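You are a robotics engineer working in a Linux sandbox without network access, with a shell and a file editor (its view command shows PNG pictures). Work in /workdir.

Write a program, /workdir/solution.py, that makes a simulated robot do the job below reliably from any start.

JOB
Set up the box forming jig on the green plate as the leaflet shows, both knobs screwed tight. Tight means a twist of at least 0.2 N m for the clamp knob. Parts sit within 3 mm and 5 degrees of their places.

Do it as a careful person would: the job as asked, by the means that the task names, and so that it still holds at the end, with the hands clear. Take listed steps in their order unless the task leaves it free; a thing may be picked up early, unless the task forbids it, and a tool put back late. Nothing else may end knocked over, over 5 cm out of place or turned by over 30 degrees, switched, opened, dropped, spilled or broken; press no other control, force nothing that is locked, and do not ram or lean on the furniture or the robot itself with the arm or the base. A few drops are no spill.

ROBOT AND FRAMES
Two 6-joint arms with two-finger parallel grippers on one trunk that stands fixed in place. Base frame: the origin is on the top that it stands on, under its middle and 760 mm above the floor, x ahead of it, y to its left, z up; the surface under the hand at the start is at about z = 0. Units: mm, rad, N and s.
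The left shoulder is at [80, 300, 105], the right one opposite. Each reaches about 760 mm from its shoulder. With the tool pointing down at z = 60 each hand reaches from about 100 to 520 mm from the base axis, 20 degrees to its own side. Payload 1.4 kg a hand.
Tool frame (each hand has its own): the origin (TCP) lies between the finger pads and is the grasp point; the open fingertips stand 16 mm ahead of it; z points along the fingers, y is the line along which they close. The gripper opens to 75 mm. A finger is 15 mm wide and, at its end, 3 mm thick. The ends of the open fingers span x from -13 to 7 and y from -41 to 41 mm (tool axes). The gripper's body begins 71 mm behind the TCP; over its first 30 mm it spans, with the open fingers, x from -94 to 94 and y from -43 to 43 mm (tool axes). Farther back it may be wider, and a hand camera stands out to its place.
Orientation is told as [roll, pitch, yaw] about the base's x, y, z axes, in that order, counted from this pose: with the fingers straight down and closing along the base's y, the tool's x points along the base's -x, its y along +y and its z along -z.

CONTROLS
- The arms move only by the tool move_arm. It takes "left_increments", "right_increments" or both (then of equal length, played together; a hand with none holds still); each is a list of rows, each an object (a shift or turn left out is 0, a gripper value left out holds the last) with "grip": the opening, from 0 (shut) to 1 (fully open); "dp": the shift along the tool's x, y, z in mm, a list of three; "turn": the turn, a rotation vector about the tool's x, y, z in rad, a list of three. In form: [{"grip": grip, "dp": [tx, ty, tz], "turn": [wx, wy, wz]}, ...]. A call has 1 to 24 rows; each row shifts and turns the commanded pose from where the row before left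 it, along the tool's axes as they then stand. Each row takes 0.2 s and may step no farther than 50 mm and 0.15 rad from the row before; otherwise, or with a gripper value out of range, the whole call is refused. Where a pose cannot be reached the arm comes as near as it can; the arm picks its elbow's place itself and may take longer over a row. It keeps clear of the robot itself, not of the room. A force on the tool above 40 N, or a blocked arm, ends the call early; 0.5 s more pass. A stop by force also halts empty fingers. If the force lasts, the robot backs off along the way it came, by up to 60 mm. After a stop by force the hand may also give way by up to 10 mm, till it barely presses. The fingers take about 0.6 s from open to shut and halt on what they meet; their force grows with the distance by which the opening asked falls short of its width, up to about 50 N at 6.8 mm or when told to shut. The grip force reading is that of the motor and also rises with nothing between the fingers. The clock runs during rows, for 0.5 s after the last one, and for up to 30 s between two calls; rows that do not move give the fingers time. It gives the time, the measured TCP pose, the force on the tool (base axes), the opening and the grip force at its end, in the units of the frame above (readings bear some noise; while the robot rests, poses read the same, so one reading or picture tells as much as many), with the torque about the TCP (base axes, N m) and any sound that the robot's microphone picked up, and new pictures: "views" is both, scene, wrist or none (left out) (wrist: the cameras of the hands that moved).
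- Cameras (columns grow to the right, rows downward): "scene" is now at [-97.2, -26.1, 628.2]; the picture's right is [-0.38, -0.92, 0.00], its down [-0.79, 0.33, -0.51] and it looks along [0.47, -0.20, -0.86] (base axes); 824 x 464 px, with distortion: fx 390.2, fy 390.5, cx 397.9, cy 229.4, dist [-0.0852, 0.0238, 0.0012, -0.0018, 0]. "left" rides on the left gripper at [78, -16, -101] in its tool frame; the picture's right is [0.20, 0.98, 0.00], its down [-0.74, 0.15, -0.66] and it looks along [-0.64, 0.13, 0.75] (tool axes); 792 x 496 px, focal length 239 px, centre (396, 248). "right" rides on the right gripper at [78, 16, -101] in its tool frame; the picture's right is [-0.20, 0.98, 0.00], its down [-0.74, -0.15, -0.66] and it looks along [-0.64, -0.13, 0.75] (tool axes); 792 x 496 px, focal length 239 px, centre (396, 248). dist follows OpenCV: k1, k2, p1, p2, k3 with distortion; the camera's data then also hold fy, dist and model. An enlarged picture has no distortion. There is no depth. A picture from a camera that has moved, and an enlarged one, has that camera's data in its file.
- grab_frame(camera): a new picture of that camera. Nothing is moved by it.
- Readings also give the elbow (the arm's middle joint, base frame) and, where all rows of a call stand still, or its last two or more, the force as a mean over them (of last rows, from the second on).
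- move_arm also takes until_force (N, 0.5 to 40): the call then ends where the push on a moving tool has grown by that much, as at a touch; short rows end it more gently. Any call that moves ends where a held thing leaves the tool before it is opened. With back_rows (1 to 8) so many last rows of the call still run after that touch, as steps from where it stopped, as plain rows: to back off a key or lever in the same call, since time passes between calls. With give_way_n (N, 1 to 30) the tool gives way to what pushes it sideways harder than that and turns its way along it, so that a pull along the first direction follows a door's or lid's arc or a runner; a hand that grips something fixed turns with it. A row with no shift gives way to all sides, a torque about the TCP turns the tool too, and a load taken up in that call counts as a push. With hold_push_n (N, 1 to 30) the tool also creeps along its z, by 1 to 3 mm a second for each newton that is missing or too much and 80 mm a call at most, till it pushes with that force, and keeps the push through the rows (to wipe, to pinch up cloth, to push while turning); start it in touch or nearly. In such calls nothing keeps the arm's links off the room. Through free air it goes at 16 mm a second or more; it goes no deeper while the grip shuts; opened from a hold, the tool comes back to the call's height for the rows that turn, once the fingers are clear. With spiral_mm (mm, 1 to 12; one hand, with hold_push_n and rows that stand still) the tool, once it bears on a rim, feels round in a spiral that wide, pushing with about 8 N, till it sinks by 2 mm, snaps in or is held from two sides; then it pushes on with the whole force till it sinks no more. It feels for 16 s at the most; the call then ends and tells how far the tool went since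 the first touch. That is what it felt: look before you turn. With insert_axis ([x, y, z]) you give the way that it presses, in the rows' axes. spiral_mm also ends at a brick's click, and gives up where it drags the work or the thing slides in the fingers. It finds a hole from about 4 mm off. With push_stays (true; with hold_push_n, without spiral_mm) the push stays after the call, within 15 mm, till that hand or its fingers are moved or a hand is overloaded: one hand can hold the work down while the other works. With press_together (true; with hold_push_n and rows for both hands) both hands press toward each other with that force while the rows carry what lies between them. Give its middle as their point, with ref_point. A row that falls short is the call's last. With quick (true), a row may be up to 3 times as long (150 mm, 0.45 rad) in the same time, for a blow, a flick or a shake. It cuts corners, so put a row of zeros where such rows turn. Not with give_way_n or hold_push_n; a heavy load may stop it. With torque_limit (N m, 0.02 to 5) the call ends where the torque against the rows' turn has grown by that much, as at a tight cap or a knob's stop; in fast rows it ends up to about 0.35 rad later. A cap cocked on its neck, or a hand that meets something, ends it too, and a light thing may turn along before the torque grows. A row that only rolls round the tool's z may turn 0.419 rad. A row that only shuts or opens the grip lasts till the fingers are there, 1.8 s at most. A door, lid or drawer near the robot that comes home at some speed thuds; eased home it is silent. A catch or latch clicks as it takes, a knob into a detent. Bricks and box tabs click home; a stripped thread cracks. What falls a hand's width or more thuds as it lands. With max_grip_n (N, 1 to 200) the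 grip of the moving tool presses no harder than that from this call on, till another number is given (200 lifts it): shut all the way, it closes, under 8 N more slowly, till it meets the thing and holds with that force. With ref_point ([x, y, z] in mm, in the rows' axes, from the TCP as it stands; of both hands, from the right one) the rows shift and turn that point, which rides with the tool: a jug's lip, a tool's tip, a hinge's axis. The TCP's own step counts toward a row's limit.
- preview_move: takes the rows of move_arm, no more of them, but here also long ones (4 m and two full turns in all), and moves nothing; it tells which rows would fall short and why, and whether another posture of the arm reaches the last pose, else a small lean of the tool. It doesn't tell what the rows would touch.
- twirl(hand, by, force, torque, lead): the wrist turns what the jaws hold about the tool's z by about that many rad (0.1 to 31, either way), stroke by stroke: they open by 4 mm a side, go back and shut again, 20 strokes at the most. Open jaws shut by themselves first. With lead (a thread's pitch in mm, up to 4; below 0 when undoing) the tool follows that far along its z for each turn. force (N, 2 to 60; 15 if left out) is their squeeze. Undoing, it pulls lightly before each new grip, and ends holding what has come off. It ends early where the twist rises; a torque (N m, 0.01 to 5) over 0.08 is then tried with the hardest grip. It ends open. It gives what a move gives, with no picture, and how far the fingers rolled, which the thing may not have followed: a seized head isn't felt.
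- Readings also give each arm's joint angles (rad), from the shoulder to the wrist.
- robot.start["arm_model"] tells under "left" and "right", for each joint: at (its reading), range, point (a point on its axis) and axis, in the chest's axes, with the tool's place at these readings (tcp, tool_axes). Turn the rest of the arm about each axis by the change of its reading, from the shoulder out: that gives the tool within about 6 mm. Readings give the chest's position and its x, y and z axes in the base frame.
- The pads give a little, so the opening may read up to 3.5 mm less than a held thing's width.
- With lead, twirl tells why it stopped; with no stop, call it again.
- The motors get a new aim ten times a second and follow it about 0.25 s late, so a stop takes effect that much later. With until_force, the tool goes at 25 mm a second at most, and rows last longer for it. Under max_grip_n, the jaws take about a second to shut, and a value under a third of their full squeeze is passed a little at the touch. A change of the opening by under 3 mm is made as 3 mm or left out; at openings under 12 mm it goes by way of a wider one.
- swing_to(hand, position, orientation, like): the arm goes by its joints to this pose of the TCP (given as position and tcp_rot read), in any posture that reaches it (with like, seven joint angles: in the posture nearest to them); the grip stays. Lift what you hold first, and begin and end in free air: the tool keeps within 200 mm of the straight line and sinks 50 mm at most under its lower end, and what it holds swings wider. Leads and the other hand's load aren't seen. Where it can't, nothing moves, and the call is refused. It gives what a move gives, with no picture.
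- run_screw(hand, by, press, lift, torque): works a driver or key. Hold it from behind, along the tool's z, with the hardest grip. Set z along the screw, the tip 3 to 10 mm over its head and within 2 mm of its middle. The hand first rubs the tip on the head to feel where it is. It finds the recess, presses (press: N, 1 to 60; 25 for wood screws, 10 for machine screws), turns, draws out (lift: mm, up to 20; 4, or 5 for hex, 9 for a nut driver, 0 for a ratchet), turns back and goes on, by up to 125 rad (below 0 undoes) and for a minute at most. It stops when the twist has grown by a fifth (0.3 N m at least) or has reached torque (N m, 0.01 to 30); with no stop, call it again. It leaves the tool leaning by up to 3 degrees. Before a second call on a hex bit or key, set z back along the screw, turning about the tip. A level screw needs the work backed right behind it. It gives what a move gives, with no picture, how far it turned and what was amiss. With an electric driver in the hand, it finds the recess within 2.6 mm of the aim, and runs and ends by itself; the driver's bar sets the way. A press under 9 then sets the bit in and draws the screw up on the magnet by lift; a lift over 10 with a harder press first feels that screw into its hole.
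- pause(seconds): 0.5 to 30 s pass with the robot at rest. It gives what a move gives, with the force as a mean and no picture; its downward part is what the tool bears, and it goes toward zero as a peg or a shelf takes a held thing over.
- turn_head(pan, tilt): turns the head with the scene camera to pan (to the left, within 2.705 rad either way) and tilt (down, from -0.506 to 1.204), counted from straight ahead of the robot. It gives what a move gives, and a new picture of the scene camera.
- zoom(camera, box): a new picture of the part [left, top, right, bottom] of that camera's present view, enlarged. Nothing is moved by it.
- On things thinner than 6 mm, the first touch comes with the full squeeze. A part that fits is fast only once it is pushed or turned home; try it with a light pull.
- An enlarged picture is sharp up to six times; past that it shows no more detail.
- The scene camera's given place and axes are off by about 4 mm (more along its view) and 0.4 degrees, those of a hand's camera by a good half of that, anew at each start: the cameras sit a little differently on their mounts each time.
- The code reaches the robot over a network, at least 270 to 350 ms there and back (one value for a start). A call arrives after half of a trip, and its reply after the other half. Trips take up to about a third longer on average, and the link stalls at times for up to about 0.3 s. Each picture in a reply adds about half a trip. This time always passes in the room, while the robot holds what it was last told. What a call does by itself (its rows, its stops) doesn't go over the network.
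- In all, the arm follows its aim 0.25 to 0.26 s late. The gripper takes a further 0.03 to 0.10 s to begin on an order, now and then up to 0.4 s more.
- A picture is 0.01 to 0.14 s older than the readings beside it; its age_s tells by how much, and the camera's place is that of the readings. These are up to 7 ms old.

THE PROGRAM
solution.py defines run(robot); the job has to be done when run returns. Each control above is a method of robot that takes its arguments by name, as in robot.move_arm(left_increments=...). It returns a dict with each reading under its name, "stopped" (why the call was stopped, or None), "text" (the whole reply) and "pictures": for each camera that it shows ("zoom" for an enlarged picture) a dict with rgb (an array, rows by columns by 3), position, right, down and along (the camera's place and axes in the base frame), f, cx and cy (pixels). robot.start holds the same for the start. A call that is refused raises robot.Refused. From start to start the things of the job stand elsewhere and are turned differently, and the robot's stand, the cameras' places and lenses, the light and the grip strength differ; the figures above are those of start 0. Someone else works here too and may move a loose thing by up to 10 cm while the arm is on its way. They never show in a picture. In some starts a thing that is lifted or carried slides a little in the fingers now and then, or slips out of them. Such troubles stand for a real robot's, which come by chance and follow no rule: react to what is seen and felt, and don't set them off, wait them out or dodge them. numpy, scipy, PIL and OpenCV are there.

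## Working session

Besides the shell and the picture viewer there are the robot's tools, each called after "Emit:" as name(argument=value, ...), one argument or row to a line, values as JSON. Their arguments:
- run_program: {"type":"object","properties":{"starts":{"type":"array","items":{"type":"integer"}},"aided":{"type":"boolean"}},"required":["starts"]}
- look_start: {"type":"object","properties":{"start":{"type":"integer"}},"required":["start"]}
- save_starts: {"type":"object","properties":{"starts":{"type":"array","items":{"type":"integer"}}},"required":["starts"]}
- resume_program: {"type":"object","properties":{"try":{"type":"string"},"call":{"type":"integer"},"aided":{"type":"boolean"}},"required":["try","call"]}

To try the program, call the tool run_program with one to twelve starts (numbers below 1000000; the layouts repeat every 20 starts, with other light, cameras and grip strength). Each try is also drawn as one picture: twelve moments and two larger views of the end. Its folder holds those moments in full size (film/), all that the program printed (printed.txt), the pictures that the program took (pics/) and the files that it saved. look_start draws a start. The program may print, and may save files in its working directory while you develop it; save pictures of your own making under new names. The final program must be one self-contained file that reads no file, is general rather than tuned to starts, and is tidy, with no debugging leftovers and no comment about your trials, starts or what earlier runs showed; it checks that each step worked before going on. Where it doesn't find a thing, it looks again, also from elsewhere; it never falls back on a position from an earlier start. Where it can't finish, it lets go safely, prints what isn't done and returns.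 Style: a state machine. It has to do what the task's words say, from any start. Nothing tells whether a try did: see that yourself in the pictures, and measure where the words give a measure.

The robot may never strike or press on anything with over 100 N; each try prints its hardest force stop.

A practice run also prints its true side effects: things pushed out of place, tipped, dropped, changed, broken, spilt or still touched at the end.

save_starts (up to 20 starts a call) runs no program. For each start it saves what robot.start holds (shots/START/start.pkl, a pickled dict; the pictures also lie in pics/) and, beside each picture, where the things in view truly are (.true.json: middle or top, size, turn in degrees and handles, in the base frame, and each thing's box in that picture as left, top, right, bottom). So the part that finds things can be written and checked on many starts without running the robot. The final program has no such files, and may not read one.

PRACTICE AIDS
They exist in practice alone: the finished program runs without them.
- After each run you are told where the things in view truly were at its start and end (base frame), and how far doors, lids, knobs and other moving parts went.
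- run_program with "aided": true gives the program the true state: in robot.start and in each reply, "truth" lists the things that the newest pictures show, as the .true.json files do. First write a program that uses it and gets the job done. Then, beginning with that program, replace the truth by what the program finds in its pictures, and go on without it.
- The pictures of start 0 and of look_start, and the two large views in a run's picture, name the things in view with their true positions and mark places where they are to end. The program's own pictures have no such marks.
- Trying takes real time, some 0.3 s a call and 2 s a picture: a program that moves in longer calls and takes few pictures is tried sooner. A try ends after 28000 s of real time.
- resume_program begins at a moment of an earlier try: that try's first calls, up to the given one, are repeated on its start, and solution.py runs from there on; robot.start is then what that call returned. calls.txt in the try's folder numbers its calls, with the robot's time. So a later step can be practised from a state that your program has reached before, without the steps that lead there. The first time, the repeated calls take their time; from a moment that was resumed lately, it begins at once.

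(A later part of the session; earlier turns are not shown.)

View /workdir/runs/002_start0/pics/001_zoom.png

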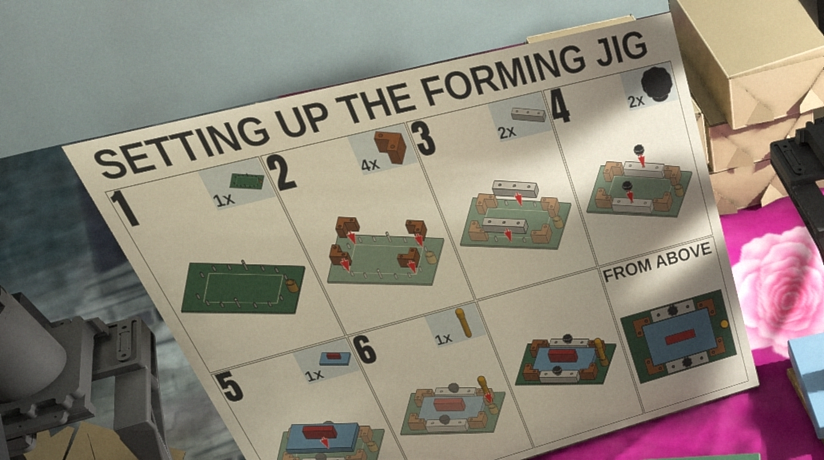

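View /workdir/runs/002_start0/pics/006_zoom.png

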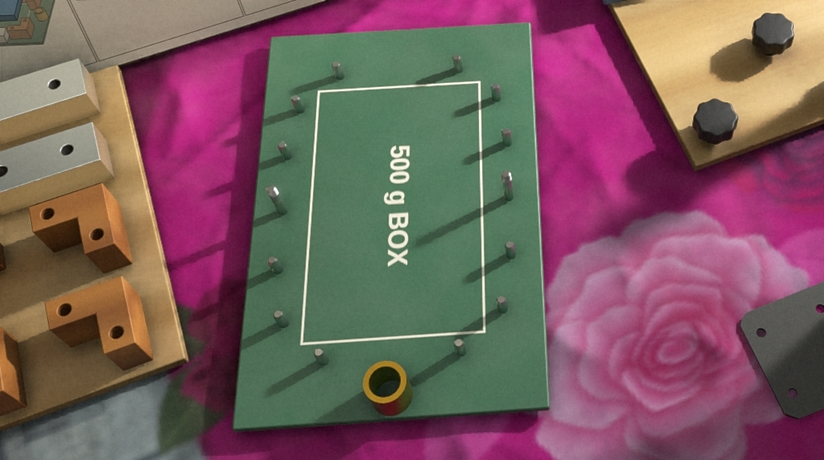

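View /workdir/runs/002_start0/pics/007_zoom.png

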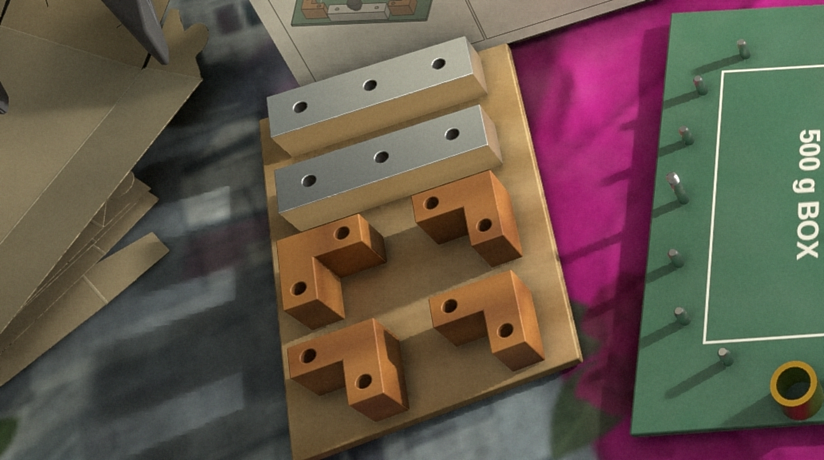

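View /workdir/runs/002_start0/pics/008_zoom.png

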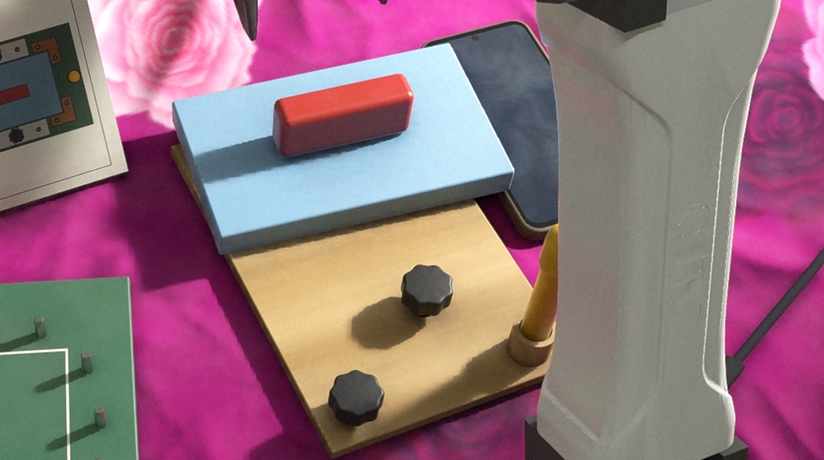

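View /workdir/runs/002_start0/film.png

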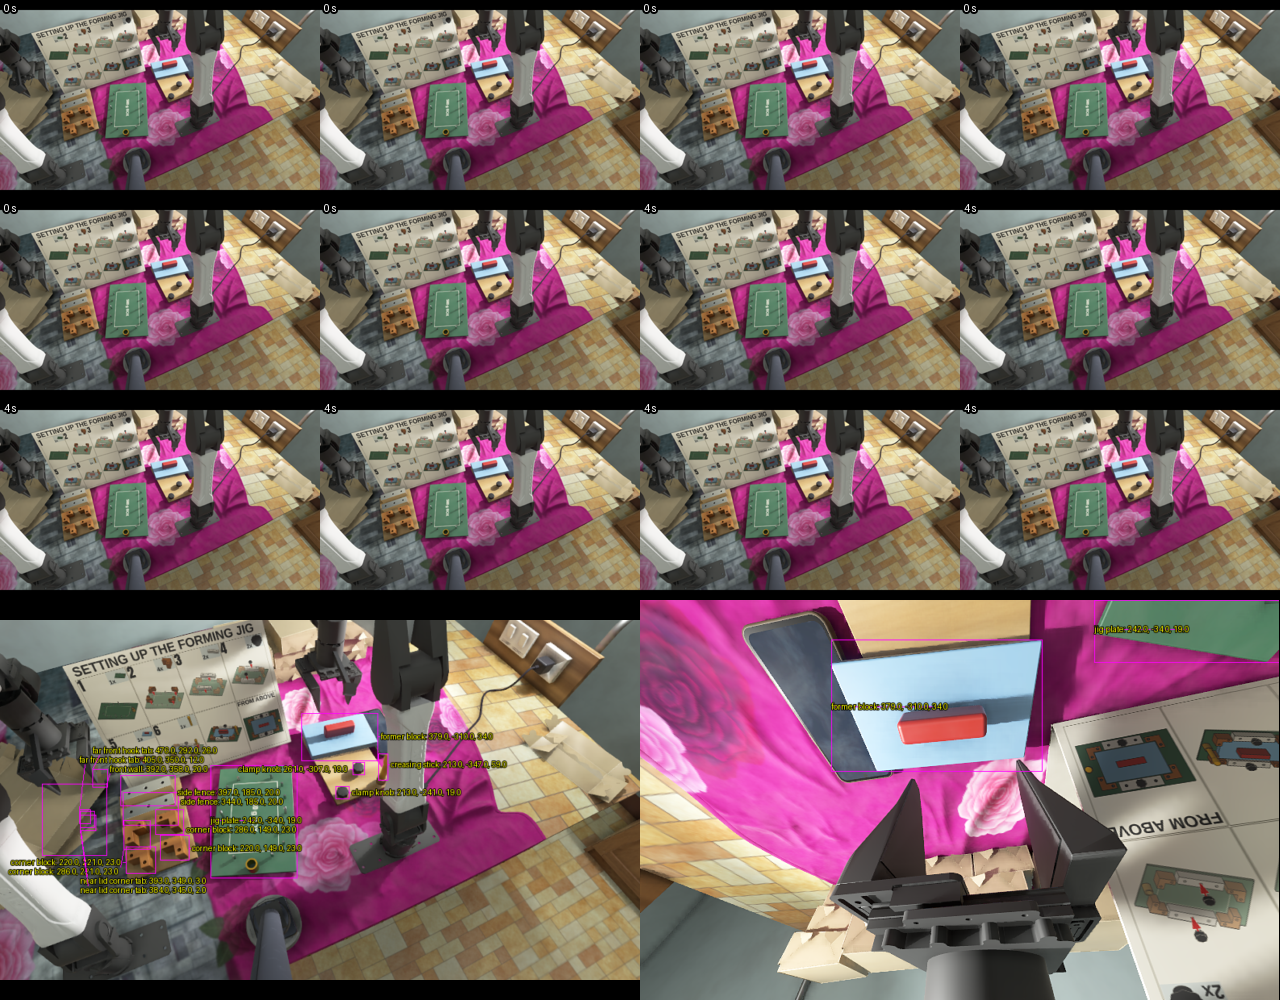

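```bash
cd /workdir; mkdir -p dev out; cat > dev/mont.py <<'EOF'
import sys, cv2, numpy as np
def mont(files, cols, out, w=None):
    ims=[cv2.imread(f) if isinstance(f,str) else f for f in files]
    if w: ims=[cv2.resize(i,(w,int(i.shape[0]*w/i.shape[1])),interpolation=cv2.INTER_AREA) for i in ims]
    H=max(i.shape[0] for i in ims); W=max(i.shape[1] for i in ims)
    rows=(len(ims)+cols-1)//cols
    M=np.zeros((rows*H,cols*W,3),np.uint8)
    for k,i in enumerate(ims):
        r,c=divmod(k,cols); M[r*H:r*H+i.shape[0],c*W:c*W+i.shape[1]]=i
    cv2.imwrite(out,M)
if __name__=='__main__':
    mont(sys.argv[4:],int(sys.argv[2]),sys.argv[1],int(sys.argv[3]) or None)
EOF
python3 dev/mont.py out/leaf.png 2 0 runs/002_start0/pics/00[2-5]_zoom.png
python3 dev/mont.py out/s0.png 2 0 shots/{1,2,3,4,5,6}/pics/000_scene.png
python3 dev/mont.py out/s1.png 2 0 shots/{7,8,9,10,11,12}/pics/000_scene.png
python3 dev/mont.py out/s2.png 2 0 shots/{13,14,15,16,17,18,19}/pics/000_scene.png
python3 - <<'EOF'
import json,pickle
for s in range(20):
    th={}
    for c in ['scene','left','right']:
        for t in json.load(open(f'shots/{s}/pics/000_{c}.true.json'))['things']:
            th[(t['name'],tuple(t['centre']))]=t
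    st=pickle.load(open(f'shots/{s}/start.pkl','rb'))
    print('---',s, st['left_position'],st['right_position'],st['head pan, tilt'],st['pictures']['scene']['position'], st['chest position'])
    for k,t in th.items():
        if 'size' in t: print('  ',t['name'],t['centre'],t['size'],t['yaw'],t['foot_top_z'], end=';')
    print()
EOF
```

```text
--- 0 [398.6, 296.9, 117.8] [396.6, -296.8, 123.6] [-0.394, 1.037] [-97.2 -26.1 628.2] [-0.1, -0.0, 104.9]
   jig plate [242.0, -34.0, 19.0] [274.0, 180.0, 38.0] 162.0 [0.0, 39.0];   corner block [220.0, 221.0, 23.0] [44.0, 44.0, 30.0] -90.0 [8.0, 38.0];   corner block [220.0, 149.0, 23.0] [44.0, 44.0, 30.0] -90.0 [8.0, 38.0];   corner block [286.0, 221.0, 23.0] [44.0, 44.0, 30.0] 0.0 [8.0, 38.0];   corner block [286.0, 149.0, 23.0] [44.0, 44.0, 30.0] -90.0 [8.0, 38.0];   side fence [344.0, 185.0, 20.0] [116.0, 30.0, 24.0] -90.0 [8.0, 32.0];   side fence [397.0, 185.0, 20.0] [116.0, 30.0, 24.0] -90.0 [8.0, 32.0];   former block [379.0, -310.0, 34.0] [178.0, 108.0, 50.0] 83.0 [8.0, 59.0];   creasing stick [213.0, -347.0, 59.0] [21.0, 21.0, 102.0] -90.0 [8.0, 110.0];   clamp knob [213.0, -241.0, 19.0] [28.0, 28.0, 21.0] -90.0 [8.0, 29.0];   clamp knob [261.0, -307.0, 19.0] [28.0, 28.0, 21.0] 19.0 [8.0, 29.0];
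--- 1 [397.1, 297.3, 113.3] [397.9, -297.4, 120.2] [-0.093, 0.885] [-83.3  -7.1 639.2] [0.1, 0.1, 105.0]
   jig plate [290.0, -55.0, 19.0] [274.0, 180.0, 38.0] -90.0 [0.0, 39.0];   corner block [187.0, 241.0, 23.0] [44.0, 44.0, 30.0] -76.0 [8.0, 38.0];   corner block [194.0, 126.0, 23.0] [44.0, 44.0, 30.0] -121.0 [8.0, 38.0];   corner block [293.0, 248.0, 23.0] [44.0, 44.0, 30.0] 175.0 [8.0, 38.0];   corner block [286.0, 149.0, 23.0] [44.0, 44.0, 30.0] -90.0 [8.0, 38.0];   side fence [344.0, 185.0, 20.0] [116.0, 30.0, 24.0] -90.0 [8.0, 32.0];   side fence [397.0, 185.0, 20.0] [116.0, 30.0, 24.0] -90.0 [8.0, 32.0];   former block [362.0, -360.0, 34.0] [178.0, 108.0, 50.0] 116.0 [8.0, 60.0];   creasing stick [213.0, -347.0, 59.0] [21.0, 21.0, 102.0] -90.0 [8.0, 110.0];   clamp knob [213.0, -241.0, 19.0] [28.0, 28.0, 21.0] -90.0 [8.0, 29.0];   clamp knob [242.0, -289.0, 19.0] [28.0, 28.0, 21.0] 123.0 [8.0, 29.0];
--- 2 [394.8, 296.4, 113.0] [397.7, -297.1, 119.2] [-0.564, 1.093] [-105.7  -34.4  624.5] [0.0, 0.0, 105.0]
   jig plate [290.0, -155.0, 19.0] [274.0, 180.0, 38.0] -90.0 [0.0, 39.0];   corner block [220.0, 121.0, 23.0] [44.0, 44.0, 30.0] -90.0 [8.0, 38.0];   corner block [216.0, 37.0, 23.0] [44.0, 44.0, 30.0] -131.0 [8.0, 38.0];   corner block [286.0, 121.0, 23.0] [44.0, 44.0, 30.0] 0.0 [8.0, 38.0];   corner block [286.0, 49.0, 23.0] [44.0, 44.0, 30.0] -90.0 [8.0, 38.0];   side fence [344.0, 85.0, 20.0] [116.0, 30.0, 24.0] -90.0 [8.0, 32.0];   side fence [397.0, 85.0, 20.0] [116.0, 30.0, 24.0] -90.0 [8.0, 32.0];   former block [376.0, -470.0, 34.0] [178.0, 108.0, 50.0] 61.0 [8.0, 60.0];   creasing stick [213.0, -447.0, 59.0] [21.0, 21.0, 102.0] -90.0 [8.0, 110.0];   clamp knob [213.0, -341.0, 19.0] [28.0, 28.0, 21.0] -90.0 [8.0, 29.0];   box blank [442.0, 318.0, 16.0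] [108.0, 178.0, 1.0] -130.0 [14.0, 17.0];
--- 3 [397.5, 297.2, 110.8] [398.3, -297.2, 119.1] [-0.108, 1.068] [-94.6  -7.1 626. ] [0.0, 0.0, 105.0]
   jig plate [261.0, -58.0, 19.0] [274.0, 180.0, 38.0] -176.0 [0.0, 39.0];   corner block [201.0, 228.0, 23.0] [44.0, 44.0, 30.0] -88.0 [8.0, 38.0];   corner block [189.0, 151.0, 23.0] [44.0, 44.0, 30.0] 126.0 [0.0, 45.0];   corner block [286.0, 221.0, 23.0] [44.0, 44.0, 30.0] 0.0 [8.0, 38.0];   corner block [286.0, 149.0, 23.0] [44.0, 44.0, 30.0] -90.0 [8.0, 38.0];   side fence [344.0, 185.0, 20.0] [116.0, 30.0, 24.0] -90.0 [8.0, 32.0];   side fence [397.0, 185.0, 20.0] [116.0, 30.0, 24.0] -90.0 [8.0, 32.0];   former block [333.0, -353.0, 34.0] [178.0, 108.0, 50.0] -79.0 [8.0, 60.0];   creasing stick [212.0, -350.0, 59.0] [21.0, 21.0, 102.0] -87.0 [8.0, 110.0];   clamp knob [236.0, -229.0, 19.0] [28.0, 28.0, 21.0] -143.0 [8.0, 29.0];   clamp knob [384.0, -225.0, 19.0] [28.0, 28.0, 21.0] -163.0 [8.0, 29.0];
--- 4 [398.1, 297.2, 105.8] [398.1, -296.3, 118.7] [0.168, 1.136] [-99.7  10.3 621.8] [0.2, 0.0, 104.9]
   jig plate [246.0, -69.0, 19.0] [274.0, 180.0, 38.0] 9.0 [0.0, 39.0];   corner block [208.0, 248.0, 23.0] [44.0, 44.0, 30.0] -126.0 [8.0, 38.0];   corner block [180.0, 137.0, 21.0] [44.0, 44.0, 30.0] -107.0 [0.0, 41.0];   corner block [286.0, 240.0, 23.0] [44.0, 44.0, 30.0] -151.0 [8.0, 38.0];   corner block [263.0, 134.0, 23.0] [44.0, 44.0, 30.0] -5.0 [8.0, 38.0];   side fence [344.0, 185.0, 20.0] [116.0, 30.0, 24.0] -90.0 [8.0, 32.0];   side fence [397.0, 185.0, 20.0] [116.0, 30.0, 24.0] -90.0 [8.0, 32.0];   former block [394.0, -303.0, 33.0] [178.0, 108.0, 50.0] -19.0 [8.0, 58.0];   creasing stick [213.0, -347.0, 59.0] [21.0, 21.0, 102.0] -90.0 [8.0, 110.0];   clamp knob [213.0, -241.0, 19.0] [28.0, 28.0, 21.0] -90.0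 [8.0, 29.0];   clamp knob [239.0, -287.0, 19.0] [28.0, 28.0, 21.0] 167.0 [8.0, 29.0];
--- 5 [397.0, 297.0, 112.9] [398.1, -296.9, 119.8] [-0.382, 1.007] [-95.2 -26.  630.3] [0.1, -0.1, 105.1]
   jig plate [290.0, -105.0, 19.0] [274.0, 180.0, 38.0] -90.0 [0.0, 39.0];   corner block [192.0, 169.0, 23.0] [44.0, 44.0, 30.0] -7.0 [8.0, 38.0];   corner block [220.0, 99.0, 23.0] [44.0, 44.0, 30.0] -90.0 [8.0, 38.0];   corner block [286.0, 171.0, 23.0] [44.0, 44.0, 30.0] 0.0 [8.0, 38.0];   corner block [286.0, 99.0, 23.0] [44.0, 44.0, 30.0] -90.0 [8.0, 38.0];   side fence [344.0, 135.0, 20.0] [116.0, 30.0, 24.0] -90.0 [8.0, 32.0];   side fence [397.0, 135.0, 20.0] [116.0, 30.0, 24.0] -90.0 [8.0, 32.0];   former block [331.0, -320.0, 33.0] [178.0, 108.0, 50.0] 0.0 [8.0, 58.0];   clamp knob [213.0, -291.0, 19.0] [28.0, 28.0, 21.0] -90.0 [8.0, 29.0];   clamp knob [270.0, -407.0, 19.0] [28.0, 28.0, 21.0] 128.0 [8.0, 29.0];
--- 6 [396.7, 297.4, 116.6] [398.0, -297.3, 120.6] [-0.143, 1.009] [-91.  -10.  630.1] [-0.1, 0.1, 104.9]
   jig plate [290.0, -105.0, 19.0] [274.0, 180.0, 38.0] -90.0 [0.0, 39.0];   corner block [214.0, 201.0, 23.0] [44.0, 44.0, 30.0] -4.0 [8.0, 38.0];   corner block [190.0, 86.0, 23.0] [44.0, 44.0, 30.0] -63.0 [8.0, 38.0];   corner block [286.0, 171.0, 23.0] [44.0, 44.0, 30.0] 0.0 [8.0, 38.0];   corner block [286.0, 99.0, 23.0] [44.0, 44.0, 30.0] -90.0 [8.0, 38.0];   side fence [344.0, 135.0, 20.0] [116.0, 30.0, 24.0] -90.0 [8.0, 32.0];   side fence [397.0, 135.0, 20.0] [116.0, 30.0, 24.0] -90.0 [8.0, 32.0];   former block [401.0, -401.0, 34.0] [178.0, 108.0, 50.0] -168.0 [8.0, 59.0];   clamp knob [213.0, -291.0, 19.0] [28.0, 28.0, 21.0] -90.0 [8.0, 29.0];   clamp knob [213.0, -343.0, 19.0] [28.0, 28.0, 21.0] -90.0 [8.0, 29.0];
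--- 7 [399.2, 296.7, 118.3] [193.6, -625.2, 120.2] [-0.23, 1.096] [-97.7 -14.6 624.4] [0.2, -0.1, 104.9]
   jig plate [290.0, -155.0, 19.0] [274.0, 180.0, 38.0] -90.0 [0.0, 39.0];   corner block [220.0, 121.0, 23.0] [44.0, 44.0, 30.0] -90.0 [8.0, 38.0];   corner block [195.0, 44.0, 23.0] [44.0, 44.0, 30.0] -114.0 [8.0, 38.0];   corner block [291.0, 143.0, 23.0] [44.0, 44.0, 30.0] -177.0 [8.0, 38.0];   corner block [286.0, 49.0, 23.0] [44.0, 44.0, 30.0] -90.0 [8.0, 38.0];   side fence [344.0, 85.0, 20.0] [116.0, 30.0, 24.0] -90.0 [8.0, 32.0];   side fence [397.0, 85.0, 20.0] [116.0, 30.0, 24.0] -90.0 [8.0, 32.0];   former block [383.0, -455.0, 34.0] [178.0, 108.0, 50.0] 119.0 [8.0, 60.0];   creasing stick [213.0, -447.0, 59.0] [21.0, 21.0, 102.0] -90.0 [8.0, 110.0];   clamp knob [261.0, -381.0, 19.0] [28.0, 28.0, 21.0] -176.0 [8.0, 29.0];   clamp knob [213.0, -393.0, 19.0] [28.0, 28.0, 21.0] -90.0 [8.0, 29.0];   box blank [442.0, 318.0, 16.0] [108.0, 178.0, 1.0] -130.0 [14.0, 17.0];
--- 8 [396.4, 297.1, 113.9] [186.6, -628.0, 120.3] [-0.41, 0.988] [-94.8 -28.4 631.6] [-0.0, -0.1, 104.8]
   jig plate [290.0, -205.0, 19.0] [274.0, 180.0, 38.0] -90.0 [0.0, 39.0];   corner block [182.0, 74.0, 21.0] [44.0, 44.0, 30.0] -100.0 [0.0, 42.0];   corner block [220.0, -1.0, 23.0] [44.0, 44.0, 30.0] -90.0 [8.0, 38.0];   corner block [286.0, 71.0, 23.0] [44.0, 44.0, 30.0] 0.0 [8.0, 38.0];   corner block [286.0, -1.0, 23.0] [44.0, 44.0, 30.0] -90.0 [8.0, 38.0];   side fence [344.0, 35.0, 20.0] [116.0, 30.0, 24.0] -90.0 [8.0, 32.0];   side fence [397.0, 35.0, 20.0] [116.0, 30.0, 24.0] -90.0 [8.0, 32.0];   former block [396.0, -452.0, 33.0] [178.0, 108.0, 50.0] -147.0 [7.0, 60.0];   creasing stick [213.0, -497.0, 59.0] [21.0, 21.0, 102.0] -90.0 [8.0, 110.0];   clamp knob [213.0, -391.0, 19.0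] [28.0, 28.0, 21.0] -90.0 [8.0, 29.0];   clamp knob [213.0, -443.0, 19.0] [28.0, 28.0, 21.0] -90.0 [8.0, 29.0];   box blank [427.0, 319.0, 15.0] [108.0, 178.0, 1.0] -134.0 [14.0, 16.0];   box blank [394.0, 332.0, 14.0] [108.0, 178.0, 1.0] -140.0 [12.0, 15.0];   box blank [442.0, 268.0, 16.0] [108.0, 178.0, 1.0] -130.0 [14.0, 17.0];
--- 9 [396.5, 297.2, 116.3] [397.5, -296.7, 121.6] [-0.152, 0.944] [-87.1 -11.2 634.7] [-0.1, 0.1, 104.9]
   jig plate [290.0, -105.0, 19.0] [274.0, 180.0, 38.0] -90.0 [0.0, 39.0];   corner block [225.0, 192.0, 23.0] [44.0, 44.0, 30.0] 85.0 [8.0, 38.0];   corner block [196.0, 82.0, 23.0] [44.0, 44.0, 30.0] -55.0 [8.0, 38.0];   corner block [286.0, 171.0, 23.0] [44.0, 44.0, 30.0] 0.0 [8.0, 38.0];   corner block [279.0, 105.0, 23.0] [44.0, 44.0, 30.0] -128.0 [8.0, 38.0];   side fence [344.0, 135.0, 20.0] [116.0, 30.0, 24.0] -90.0 [8.0, 32.0];   side fence [397.0, 135.0, 20.0] [116.0, 30.0, 24.0] -90.0 [8.0, 32.0];   former block [382.0, -353.0, 34.0] [178.0, 108.0, 50.0] -153.0 [7.0, 60.0];   clamp knob [213.0, -291.0, 19.0] [28.0, 28.0, 21.0] -90.0 [8.0, 29.0];   clamp knob [213.0, -343.0, 19.0] [28.0, 28.0, 21.0] -90.0 [8.0, 29.0];
--- 10 [398.4, 297.6, 119.7] [396.1, -297.6, 122.4] [-0.394, 1.021] [-96.3 -26.5 629.3] [-0.0, 0.1, 105.0]
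   jig plate [245.0, -131.0, 19.0] [274.0, 180.0, 38.0] 12.0 [0.0, 39.0];   corner block [223.0, 105.0, 23.0] [44.0, 44.0, 30.0] -4.0 [8.0, 38.0];   corner block [187.0, 28.0, 22.0] [44.0, 44.0, 30.0] 90.0 [0.0, 44.0];   corner block [286.0, 121.0, 23.0] [44.0, 44.0, 30.0] 0.0 [8.0, 38.0];   corner block [286.0, 49.0, 23.0] [44.0, 44.0, 30.0] -90.0 [8.0, 38.0];   side fence [344.0, 85.0, 20.0] [116.0, 30.0, 24.0] -90.0 [8.0, 32.0];   side fence [397.0, 85.0, 20.0] [116.0, 30.0, 24.0] -90.0 [8.0, 32.0];   former block [422.0, -379.0, 33.0] [178.0, 108.0, 50.0] -8.0 [8.0, 58.0];   creasing stick [213.0, -447.0, 59.0] [21.0, 21.0, 102.0] -90.0 [8.0, 110.0];   clamp knob [213.0, -341.0, 19.0] [28.0, 28.0, 21.0] -90.0 [8.0, 29.0];   box blank [442.0, 318.0, 16.0] [108.0, 178.0, 1.0] -130.0 [14.0, 17.0];
--- 11 [397.1, 296.7, 104.3] [397.8, -297.4, 120.4] [-0.522, 0.955] [-96.6 -36.5 633.9] [0.1, -0.1, 105.1]
   jig plate [243.0, -157.0, 19.0] [274.0, 180.0, 38.0] -96.0 [0.0, 39.0];   corner block [219.0, 141.0, 23.0] [44.0, 44.0, 30.0] 82.0 [8.0, 38.0];   corner block [214.0, 34.0, 23.0] [44.0, 44.0, 30.0] 171.0 [8.0, 38.0];   corner block [286.0, 121.0, 23.0] [44.0, 44.0, 30.0] 0.0 [8.0, 38.0];   corner block [290.0, 32.0, 23.0] [44.0, 44.0, 30.0] -177.0 [8.0, 38.0];   side fence [344.0, 85.0, 20.0] [116.0, 30.0, 24.0] -90.0 [8.0, 32.0];   side fence [397.0, 85.0, 20.0] [116.0, 30.0, 24.0] -90.0 [8.0, 32.0];   former block [333.0, -395.0, 33.0] [178.0, 108.0, 50.0] 0.0 [8.0, 58.0];   creasing stick [213.0, -447.0, 59.0] [21.0, 21.0, 102.0] -90.0 [8.0, 110.0];   clamp knob [213.0, -341.0, 19.0] [28.0, 28.0, 21.0] -90.0 [8.0, 29.0];   box blank [442.0, 318.0, 16.0] [108.0, 178.0, 1.0] -130.0 [14.0, 17.0];
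--- 12 [398.0, 296.8, 112.6] [397.8, -297.0, 119.5] [-0.126, 1.07] [-94.7  -8.3 626. ] [0.1, -0.0, 104.9]
   jig plate [290.0, -155.0, 19.0] [274.0, 180.0, 38.0] -90.0 [0.0, 39.0];   corner block [220.0, 121.0, 23.0] [44.0, 44.0, 30.0] -90.0 [8.0, 38.0];   corner block [220.0, 49.0, 23.0] [44.0, 44.0, 30.0] -90.0 [8.0, 38.0];   corner block [286.0, 121.0, 23.0] [44.0, 44.0, 30.0] 0.0 [8.0, 38.0];   corner block [286.0, 49.0, 23.0] [44.0, 44.0, 30.0] -90.0 [8.0, 38.0];   side fence [344.0, 85.0, 20.0] [116.0, 30.0, 24.0] -90.0 [8.0, 32.0];   side fence [397.0, 85.0, 20.0] [116.0, 30.0, 24.0] -90.0 [8.0, 32.0];   former block [397.0, -461.0, 34.0] [178.0, 108.0, 50.0] 149.0 [8.0, 60.0];   creasing stick [213.0, -447.0, 59.0] [21.0, 21.0, 102.0] -90.0 [8.0, 110.0];   clamp knob [213.0, -341.0, 19.0] [28.0, 28.0, 21.0] -90.0 [8.0, 29.0];   box blank [442.0, 318.0, 16.0] [108.0, 178.0, 1.0] -130.0 [14.0, 17.0];
--- 13 [395.9, 296.8, 112.8] [397.5, -297.2, 119.6] [-0.403, 1.063] [-99.1 -25.9 626.4] [-0.0, 0.0, 104.9]
   jig plate [237.0, -143.0, 19.0] [274.0, 180.0, 38.0] 1.0 [0.0, 39.0];   corner block [191.0, 150.0, 24.0] [44.0, 44.0, 30.0] 169.0 [0.0, 47.0];   corner block [185.0, 54.0, 22.0] [44.0, 44.0, 30.0] 61.0 [0.0, 43.0];   corner block [286.0, 121.0, 23.0] [44.0, 44.0, 30.0] 0.0 [8.0, 38.0];   corner block [286.0, 49.0, 23.0] [44.0, 44.0, 30.0] -90.0 [8.0, 38.0];   side fence [344.0, 85.0, 20.0] [116.0, 30.0, 24.0] -90.0 [8.0, 32.0];   side fence [397.0, 85.0, 20.0] [116.0, 30.0, 24.0] -90.0 [8.0, 32.0];   former block [361.0, -414.0, 34.0] [178.0, 108.0, 50.0] 59.0 [8.0, 59.0];   creasing stick [213.0, -447.0, 59.0] [21.0, 21.0, 102.0] -90.0 [8.0, 110.0];   clamp knob [213.0, -341.0, 19.0] [28.0, 28.0, 21.0] -90.0 [8.0, 29.0];   box blank [442.0, 318.0, 16.0] [108.0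, 178.0, 1.0] -130.0 [14.0, 17.0];
--- 14 [399.0, 297.0, 119.1] [397.4, -297.2, 121.2] [-0.237, 1.059] [-95.5 -15.7 626.6] [-0.2, 0.0, 105.0]
   jig plate [290.0, -155.0, 19.0] [274.0, 180.0, 38.0] -90.0 [0.0, 39.0];   corner block [190.0, 134.0, 23.0] [44.0, 44.0, 30.0] 149.0 [0.0, 46.0];   corner block [220.0, 49.0, 23.0] [44.0, 44.0, 30.0] -90.0 [8.0, 38.0];   corner block [286.0, 121.0, 23.0] [44.0, 44.0, 30.0] 0.0 [8.0, 38.0];   corner block [286.0, 49.0, 23.0] [44.0, 44.0, 30.0] -90.0 [8.0, 38.0];   side fence [344.0, 85.0, 20.0] [116.0, 30.0, 24.0] -90.0 [8.0, 32.0];   side fence [397.0, 85.0, 20.0] [116.0, 30.0, 24.0] -90.0 [8.0, 32.0];   former block [421.0, -418.0, 34.0] [178.0, 108.0, 50.0] -88.0 [8.0, 59.0];   creasing stick [208.0, -452.0, 59.0] [21.0, 21.0, 102.0] -90.0 [8.0, 110.0];   clamp knob [208.0, -346.0, 19.0] [28.0, 28.0, 21.0] -90.0 [8.0, 29.0];   box blank [442.0, 318.0, 16.0] [108.0, 178.0, 1.0] -130.0 [14.0, 17.0];
--- 15 [397.2, 297.1, 113.8] [398.1, -297.2, 120.3] [-0.586, 0.956] [-99.2 -40.4 633.7] [0.2, 0.0, 105.1]
   jig plate [290.0, -155.0, 19.0] [274.0, 180.0, 38.0] -90.0 [0.0, 39.0];   corner block [202.0, 129.0, 23.0] [44.0, 44.0, 30.0] 38.0 [8.0, 38.0];   corner block [220.0, 49.0, 23.0] [44.0, 44.0, 30.0] -90.0 [8.0, 38.0];   corner block [280.0, 107.0, 23.0] [44.0, 44.0, 30.0] -6.0 [8.0, 38.0];   corner block [286.0, 49.0, 23.0] [44.0, 44.0, 30.0] -90.0 [8.0, 38.0];   side fence [344.0, 85.0, 20.0] [116.0, 30.0, 24.0] -90.0 [8.0, 32.0];   side fence [397.0, 85.0, 20.0] [116.0, 30.0, 24.0] -90.0 [8.0, 32.0];   former block [306.0, -396.0, 33.0] [178.0, 108.0, 50.0] -91.0 [8.0, 58.0];   creasing stick [213.0, -447.0, 59.0] [21.0, 21.0, 102.0] -90.0 [8.0, 110.0];   box blank [442.0, 318.0, 16.0] [108.0, 178.0, 1.0] -130.0 [14.0, 17.0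];
--- 16 [398.6, 297.5, 115.6] [397.3, -296.8, 120.9] [-0.244, 0.998] [-91.6 -17.  630.8] [0.1, 0.0, 105.1]
   jig plate [290.0, -155.0, 19.0] [274.0, 180.0, 38.0] -90.0 [0.0, 39.0];   corner block [210.0, 154.0, 23.0] [44.0, 44.0, 30.0] -141.0 [8.0, 38.0];   corner block [217.0, 47.0, 23.0] [44.0, 44.0, 30.0] -90.0 [8.0, 38.0];   corner block [283.0, 119.0, 23.0] [44.0, 44.0, 30.0] 0.0 [8.0, 38.0];   corner block [283.0, 47.0, 23.0] [44.0, 44.0, 30.0] -90.0 [8.0, 38.0];   side fence [341.0, 83.0, 20.0] [116.0, 30.0, 24.0] -90.0 [8.0, 32.0];   side fence [394.0, 84.0, 20.0] [116.0, 30.0, 24.0] -90.0 [8.0, 32.0];   former block [333.0, -395.0, 33.0] [178.0, 108.0, 50.0] 0.0 [8.0, 58.0];   creasing stick [213.0, -447.0, 59.0] [21.0, 21.0, 102.0] -90.0 [8.0, 110.0];   clamp knob [213.0, -341.0, 19.0] [28.0, 28.0, 21.0] -90.0 [8.0, 29.0];   box blank [442.0, 318.0, 16.0] [108.0, 178.0, 1.0] -130.0 [14.0, 17.0];
--- 17 [398.8, 299.0, 117.0] [398.3, -297.2, 119.5] [-0.195, 0.993] [-90.5 -13.7 631.2] [0.1, -0.0, 105.1]
   jig plate [290.0, -55.0, 19.0] [274.0, 180.0, 38.0] -90.0 [0.0, 39.0];   corner block [220.0, 221.0, 23.0] [44.0, 44.0, 30.0] -90.0 [8.0, 38.0];   corner block [220.0, 149.0, 23.0] [44.0, 44.0, 30.0] -90.0 [8.0, 38.0];   corner block [286.0, 221.0, 23.0] [44.0, 44.0, 30.0] 0.0 [8.0, 38.0];   corner block [286.0, 149.0, 23.0] [44.0, 44.0, 30.0] -90.0 [8.0, 38.0];   side fence [344.0, 185.0, 20.0] [116.0, 30.0, 24.0] -90.0 [8.0, 32.0];   side fence [397.0, 185.0, 20.0] [116.0, 30.0, 24.0] -90.0 [8.0, 32.0];   former block [362.0, -338.0, 34.0] [178.0, 108.0, 50.0] 108.0 [8.0, 59.0];   creasing stick [213.0, -347.0, 59.0] [21.0, 21.0, 102.0] -90.0 [8.0, 110.0];   clamp knob [177.0, -228.0, 14.0] [28.0, 28.0, 21.0] 87.0 [-6.0, 33.0];   clamp knob [253.0, -311.0,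 19.0] [28.0, 28.0, 21.0] 94.0 [8.0, 29.0];
--- 18 [397.5, 297.0, 112.7] [398.1, -297.4, 119.8] [-0.583, 1.038] [-103.3  -37.4  628.1] [0.0, -0.1, 105.1]
   jig plate [290.0, -155.0, 19.0] [274.0, 180.0, 38.0] -90.0 [0.0, 39.0];   corner block [192.0, 137.0, 23.0] [44.0, 44.0, 30.0] 24.0 [8.0, 38.0];   corner block [197.0, 33.0, 23.0] [44.0, 44.0, 30.0] 51.0 [8.0, 38.0];   corner block [277.0, 151.0, 23.0] [44.0, 44.0, 30.0] 117.0 [8.0, 38.0];   corner block [286.0, 49.0, 23.0] [44.0, 44.0, 30.0] -90.0 [8.0, 38.0];   side fence [344.0, 85.0, 20.0] [116.0, 30.0, 24.0] -90.0 [8.0, 32.0];   side fence [397.0, 85.0, 20.0] [116.0, 30.0, 24.0] -90.0 [8.0, 32.0];   former block [413.0, -448.0, 34.0] [178.0, 108.0, 50.0] -28.0 [8.0, 59.0];   creasing stick [213.0, -447.0, 59.0] [21.0, 21.0, 102.0] -90.0 [8.0, 110.0];   clamp knob [213.0, -341.0, 19.0] [28.0, 28.0, 21.0] -90.0 [8.0, 29.0];   box blank [442.0, 318.0, 16.0] [108.0, 178.0, 1.0] -130.0 [14.0, 17.0];
--- 19 [397.1, 297.4, 113.3] [397.4, -297.3, 120.3] [-0.171, 0.85] [-82.1 -13.4 642. ] [0.0, 0.1, 105.0]
   jig plate [290.0, -155.0, 19.0] [274.0, 180.0, 38.0] -90.0 [0.0, 39.0];   corner block [223.0, 135.0, 23.0] [44.0, 44.0, 30.0] -70.0 [8.0, 38.0];   corner block [220.0, 49.0, 23.0] [44.0, 44.0, 30.0] -90.0 [8.0, 38.0];   corner block [286.0, 121.0, 23.0] [44.0, 44.0, 30.0] 0.0 [8.0, 38.0];   corner block [286.0, 49.0, 23.0] [44.0, 44.0, 30.0] -90.0 [8.0, 38.0];   side fence [344.0, 85.0, 20.0] [116.0, 30.0, 24.0] -90.0 [8.0, 32.0];   side fence [397.0, 85.0, 20.0] [116.0, 30.0, 24.0] -90.0 [8.0, 32.0];   former block [340.0, -455.0, 34.0] [178.0, 108.0, 50.0] -141.0 [8.0, 60.0];   creasing stick [206.0, -451.0, 59.0] [21.0, 21.0, 102.0] -91.0 [8.0, 110.0];   clamp knob [208.0, -345.0, 19.0] [28.0, 28.0, 21.0] -91.0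 [8.0, 29.0];   box blank [442.0, 318.0, 16.0] [108.0, 178.0, 1.0] -130.0 [14.0, 17.0];
```

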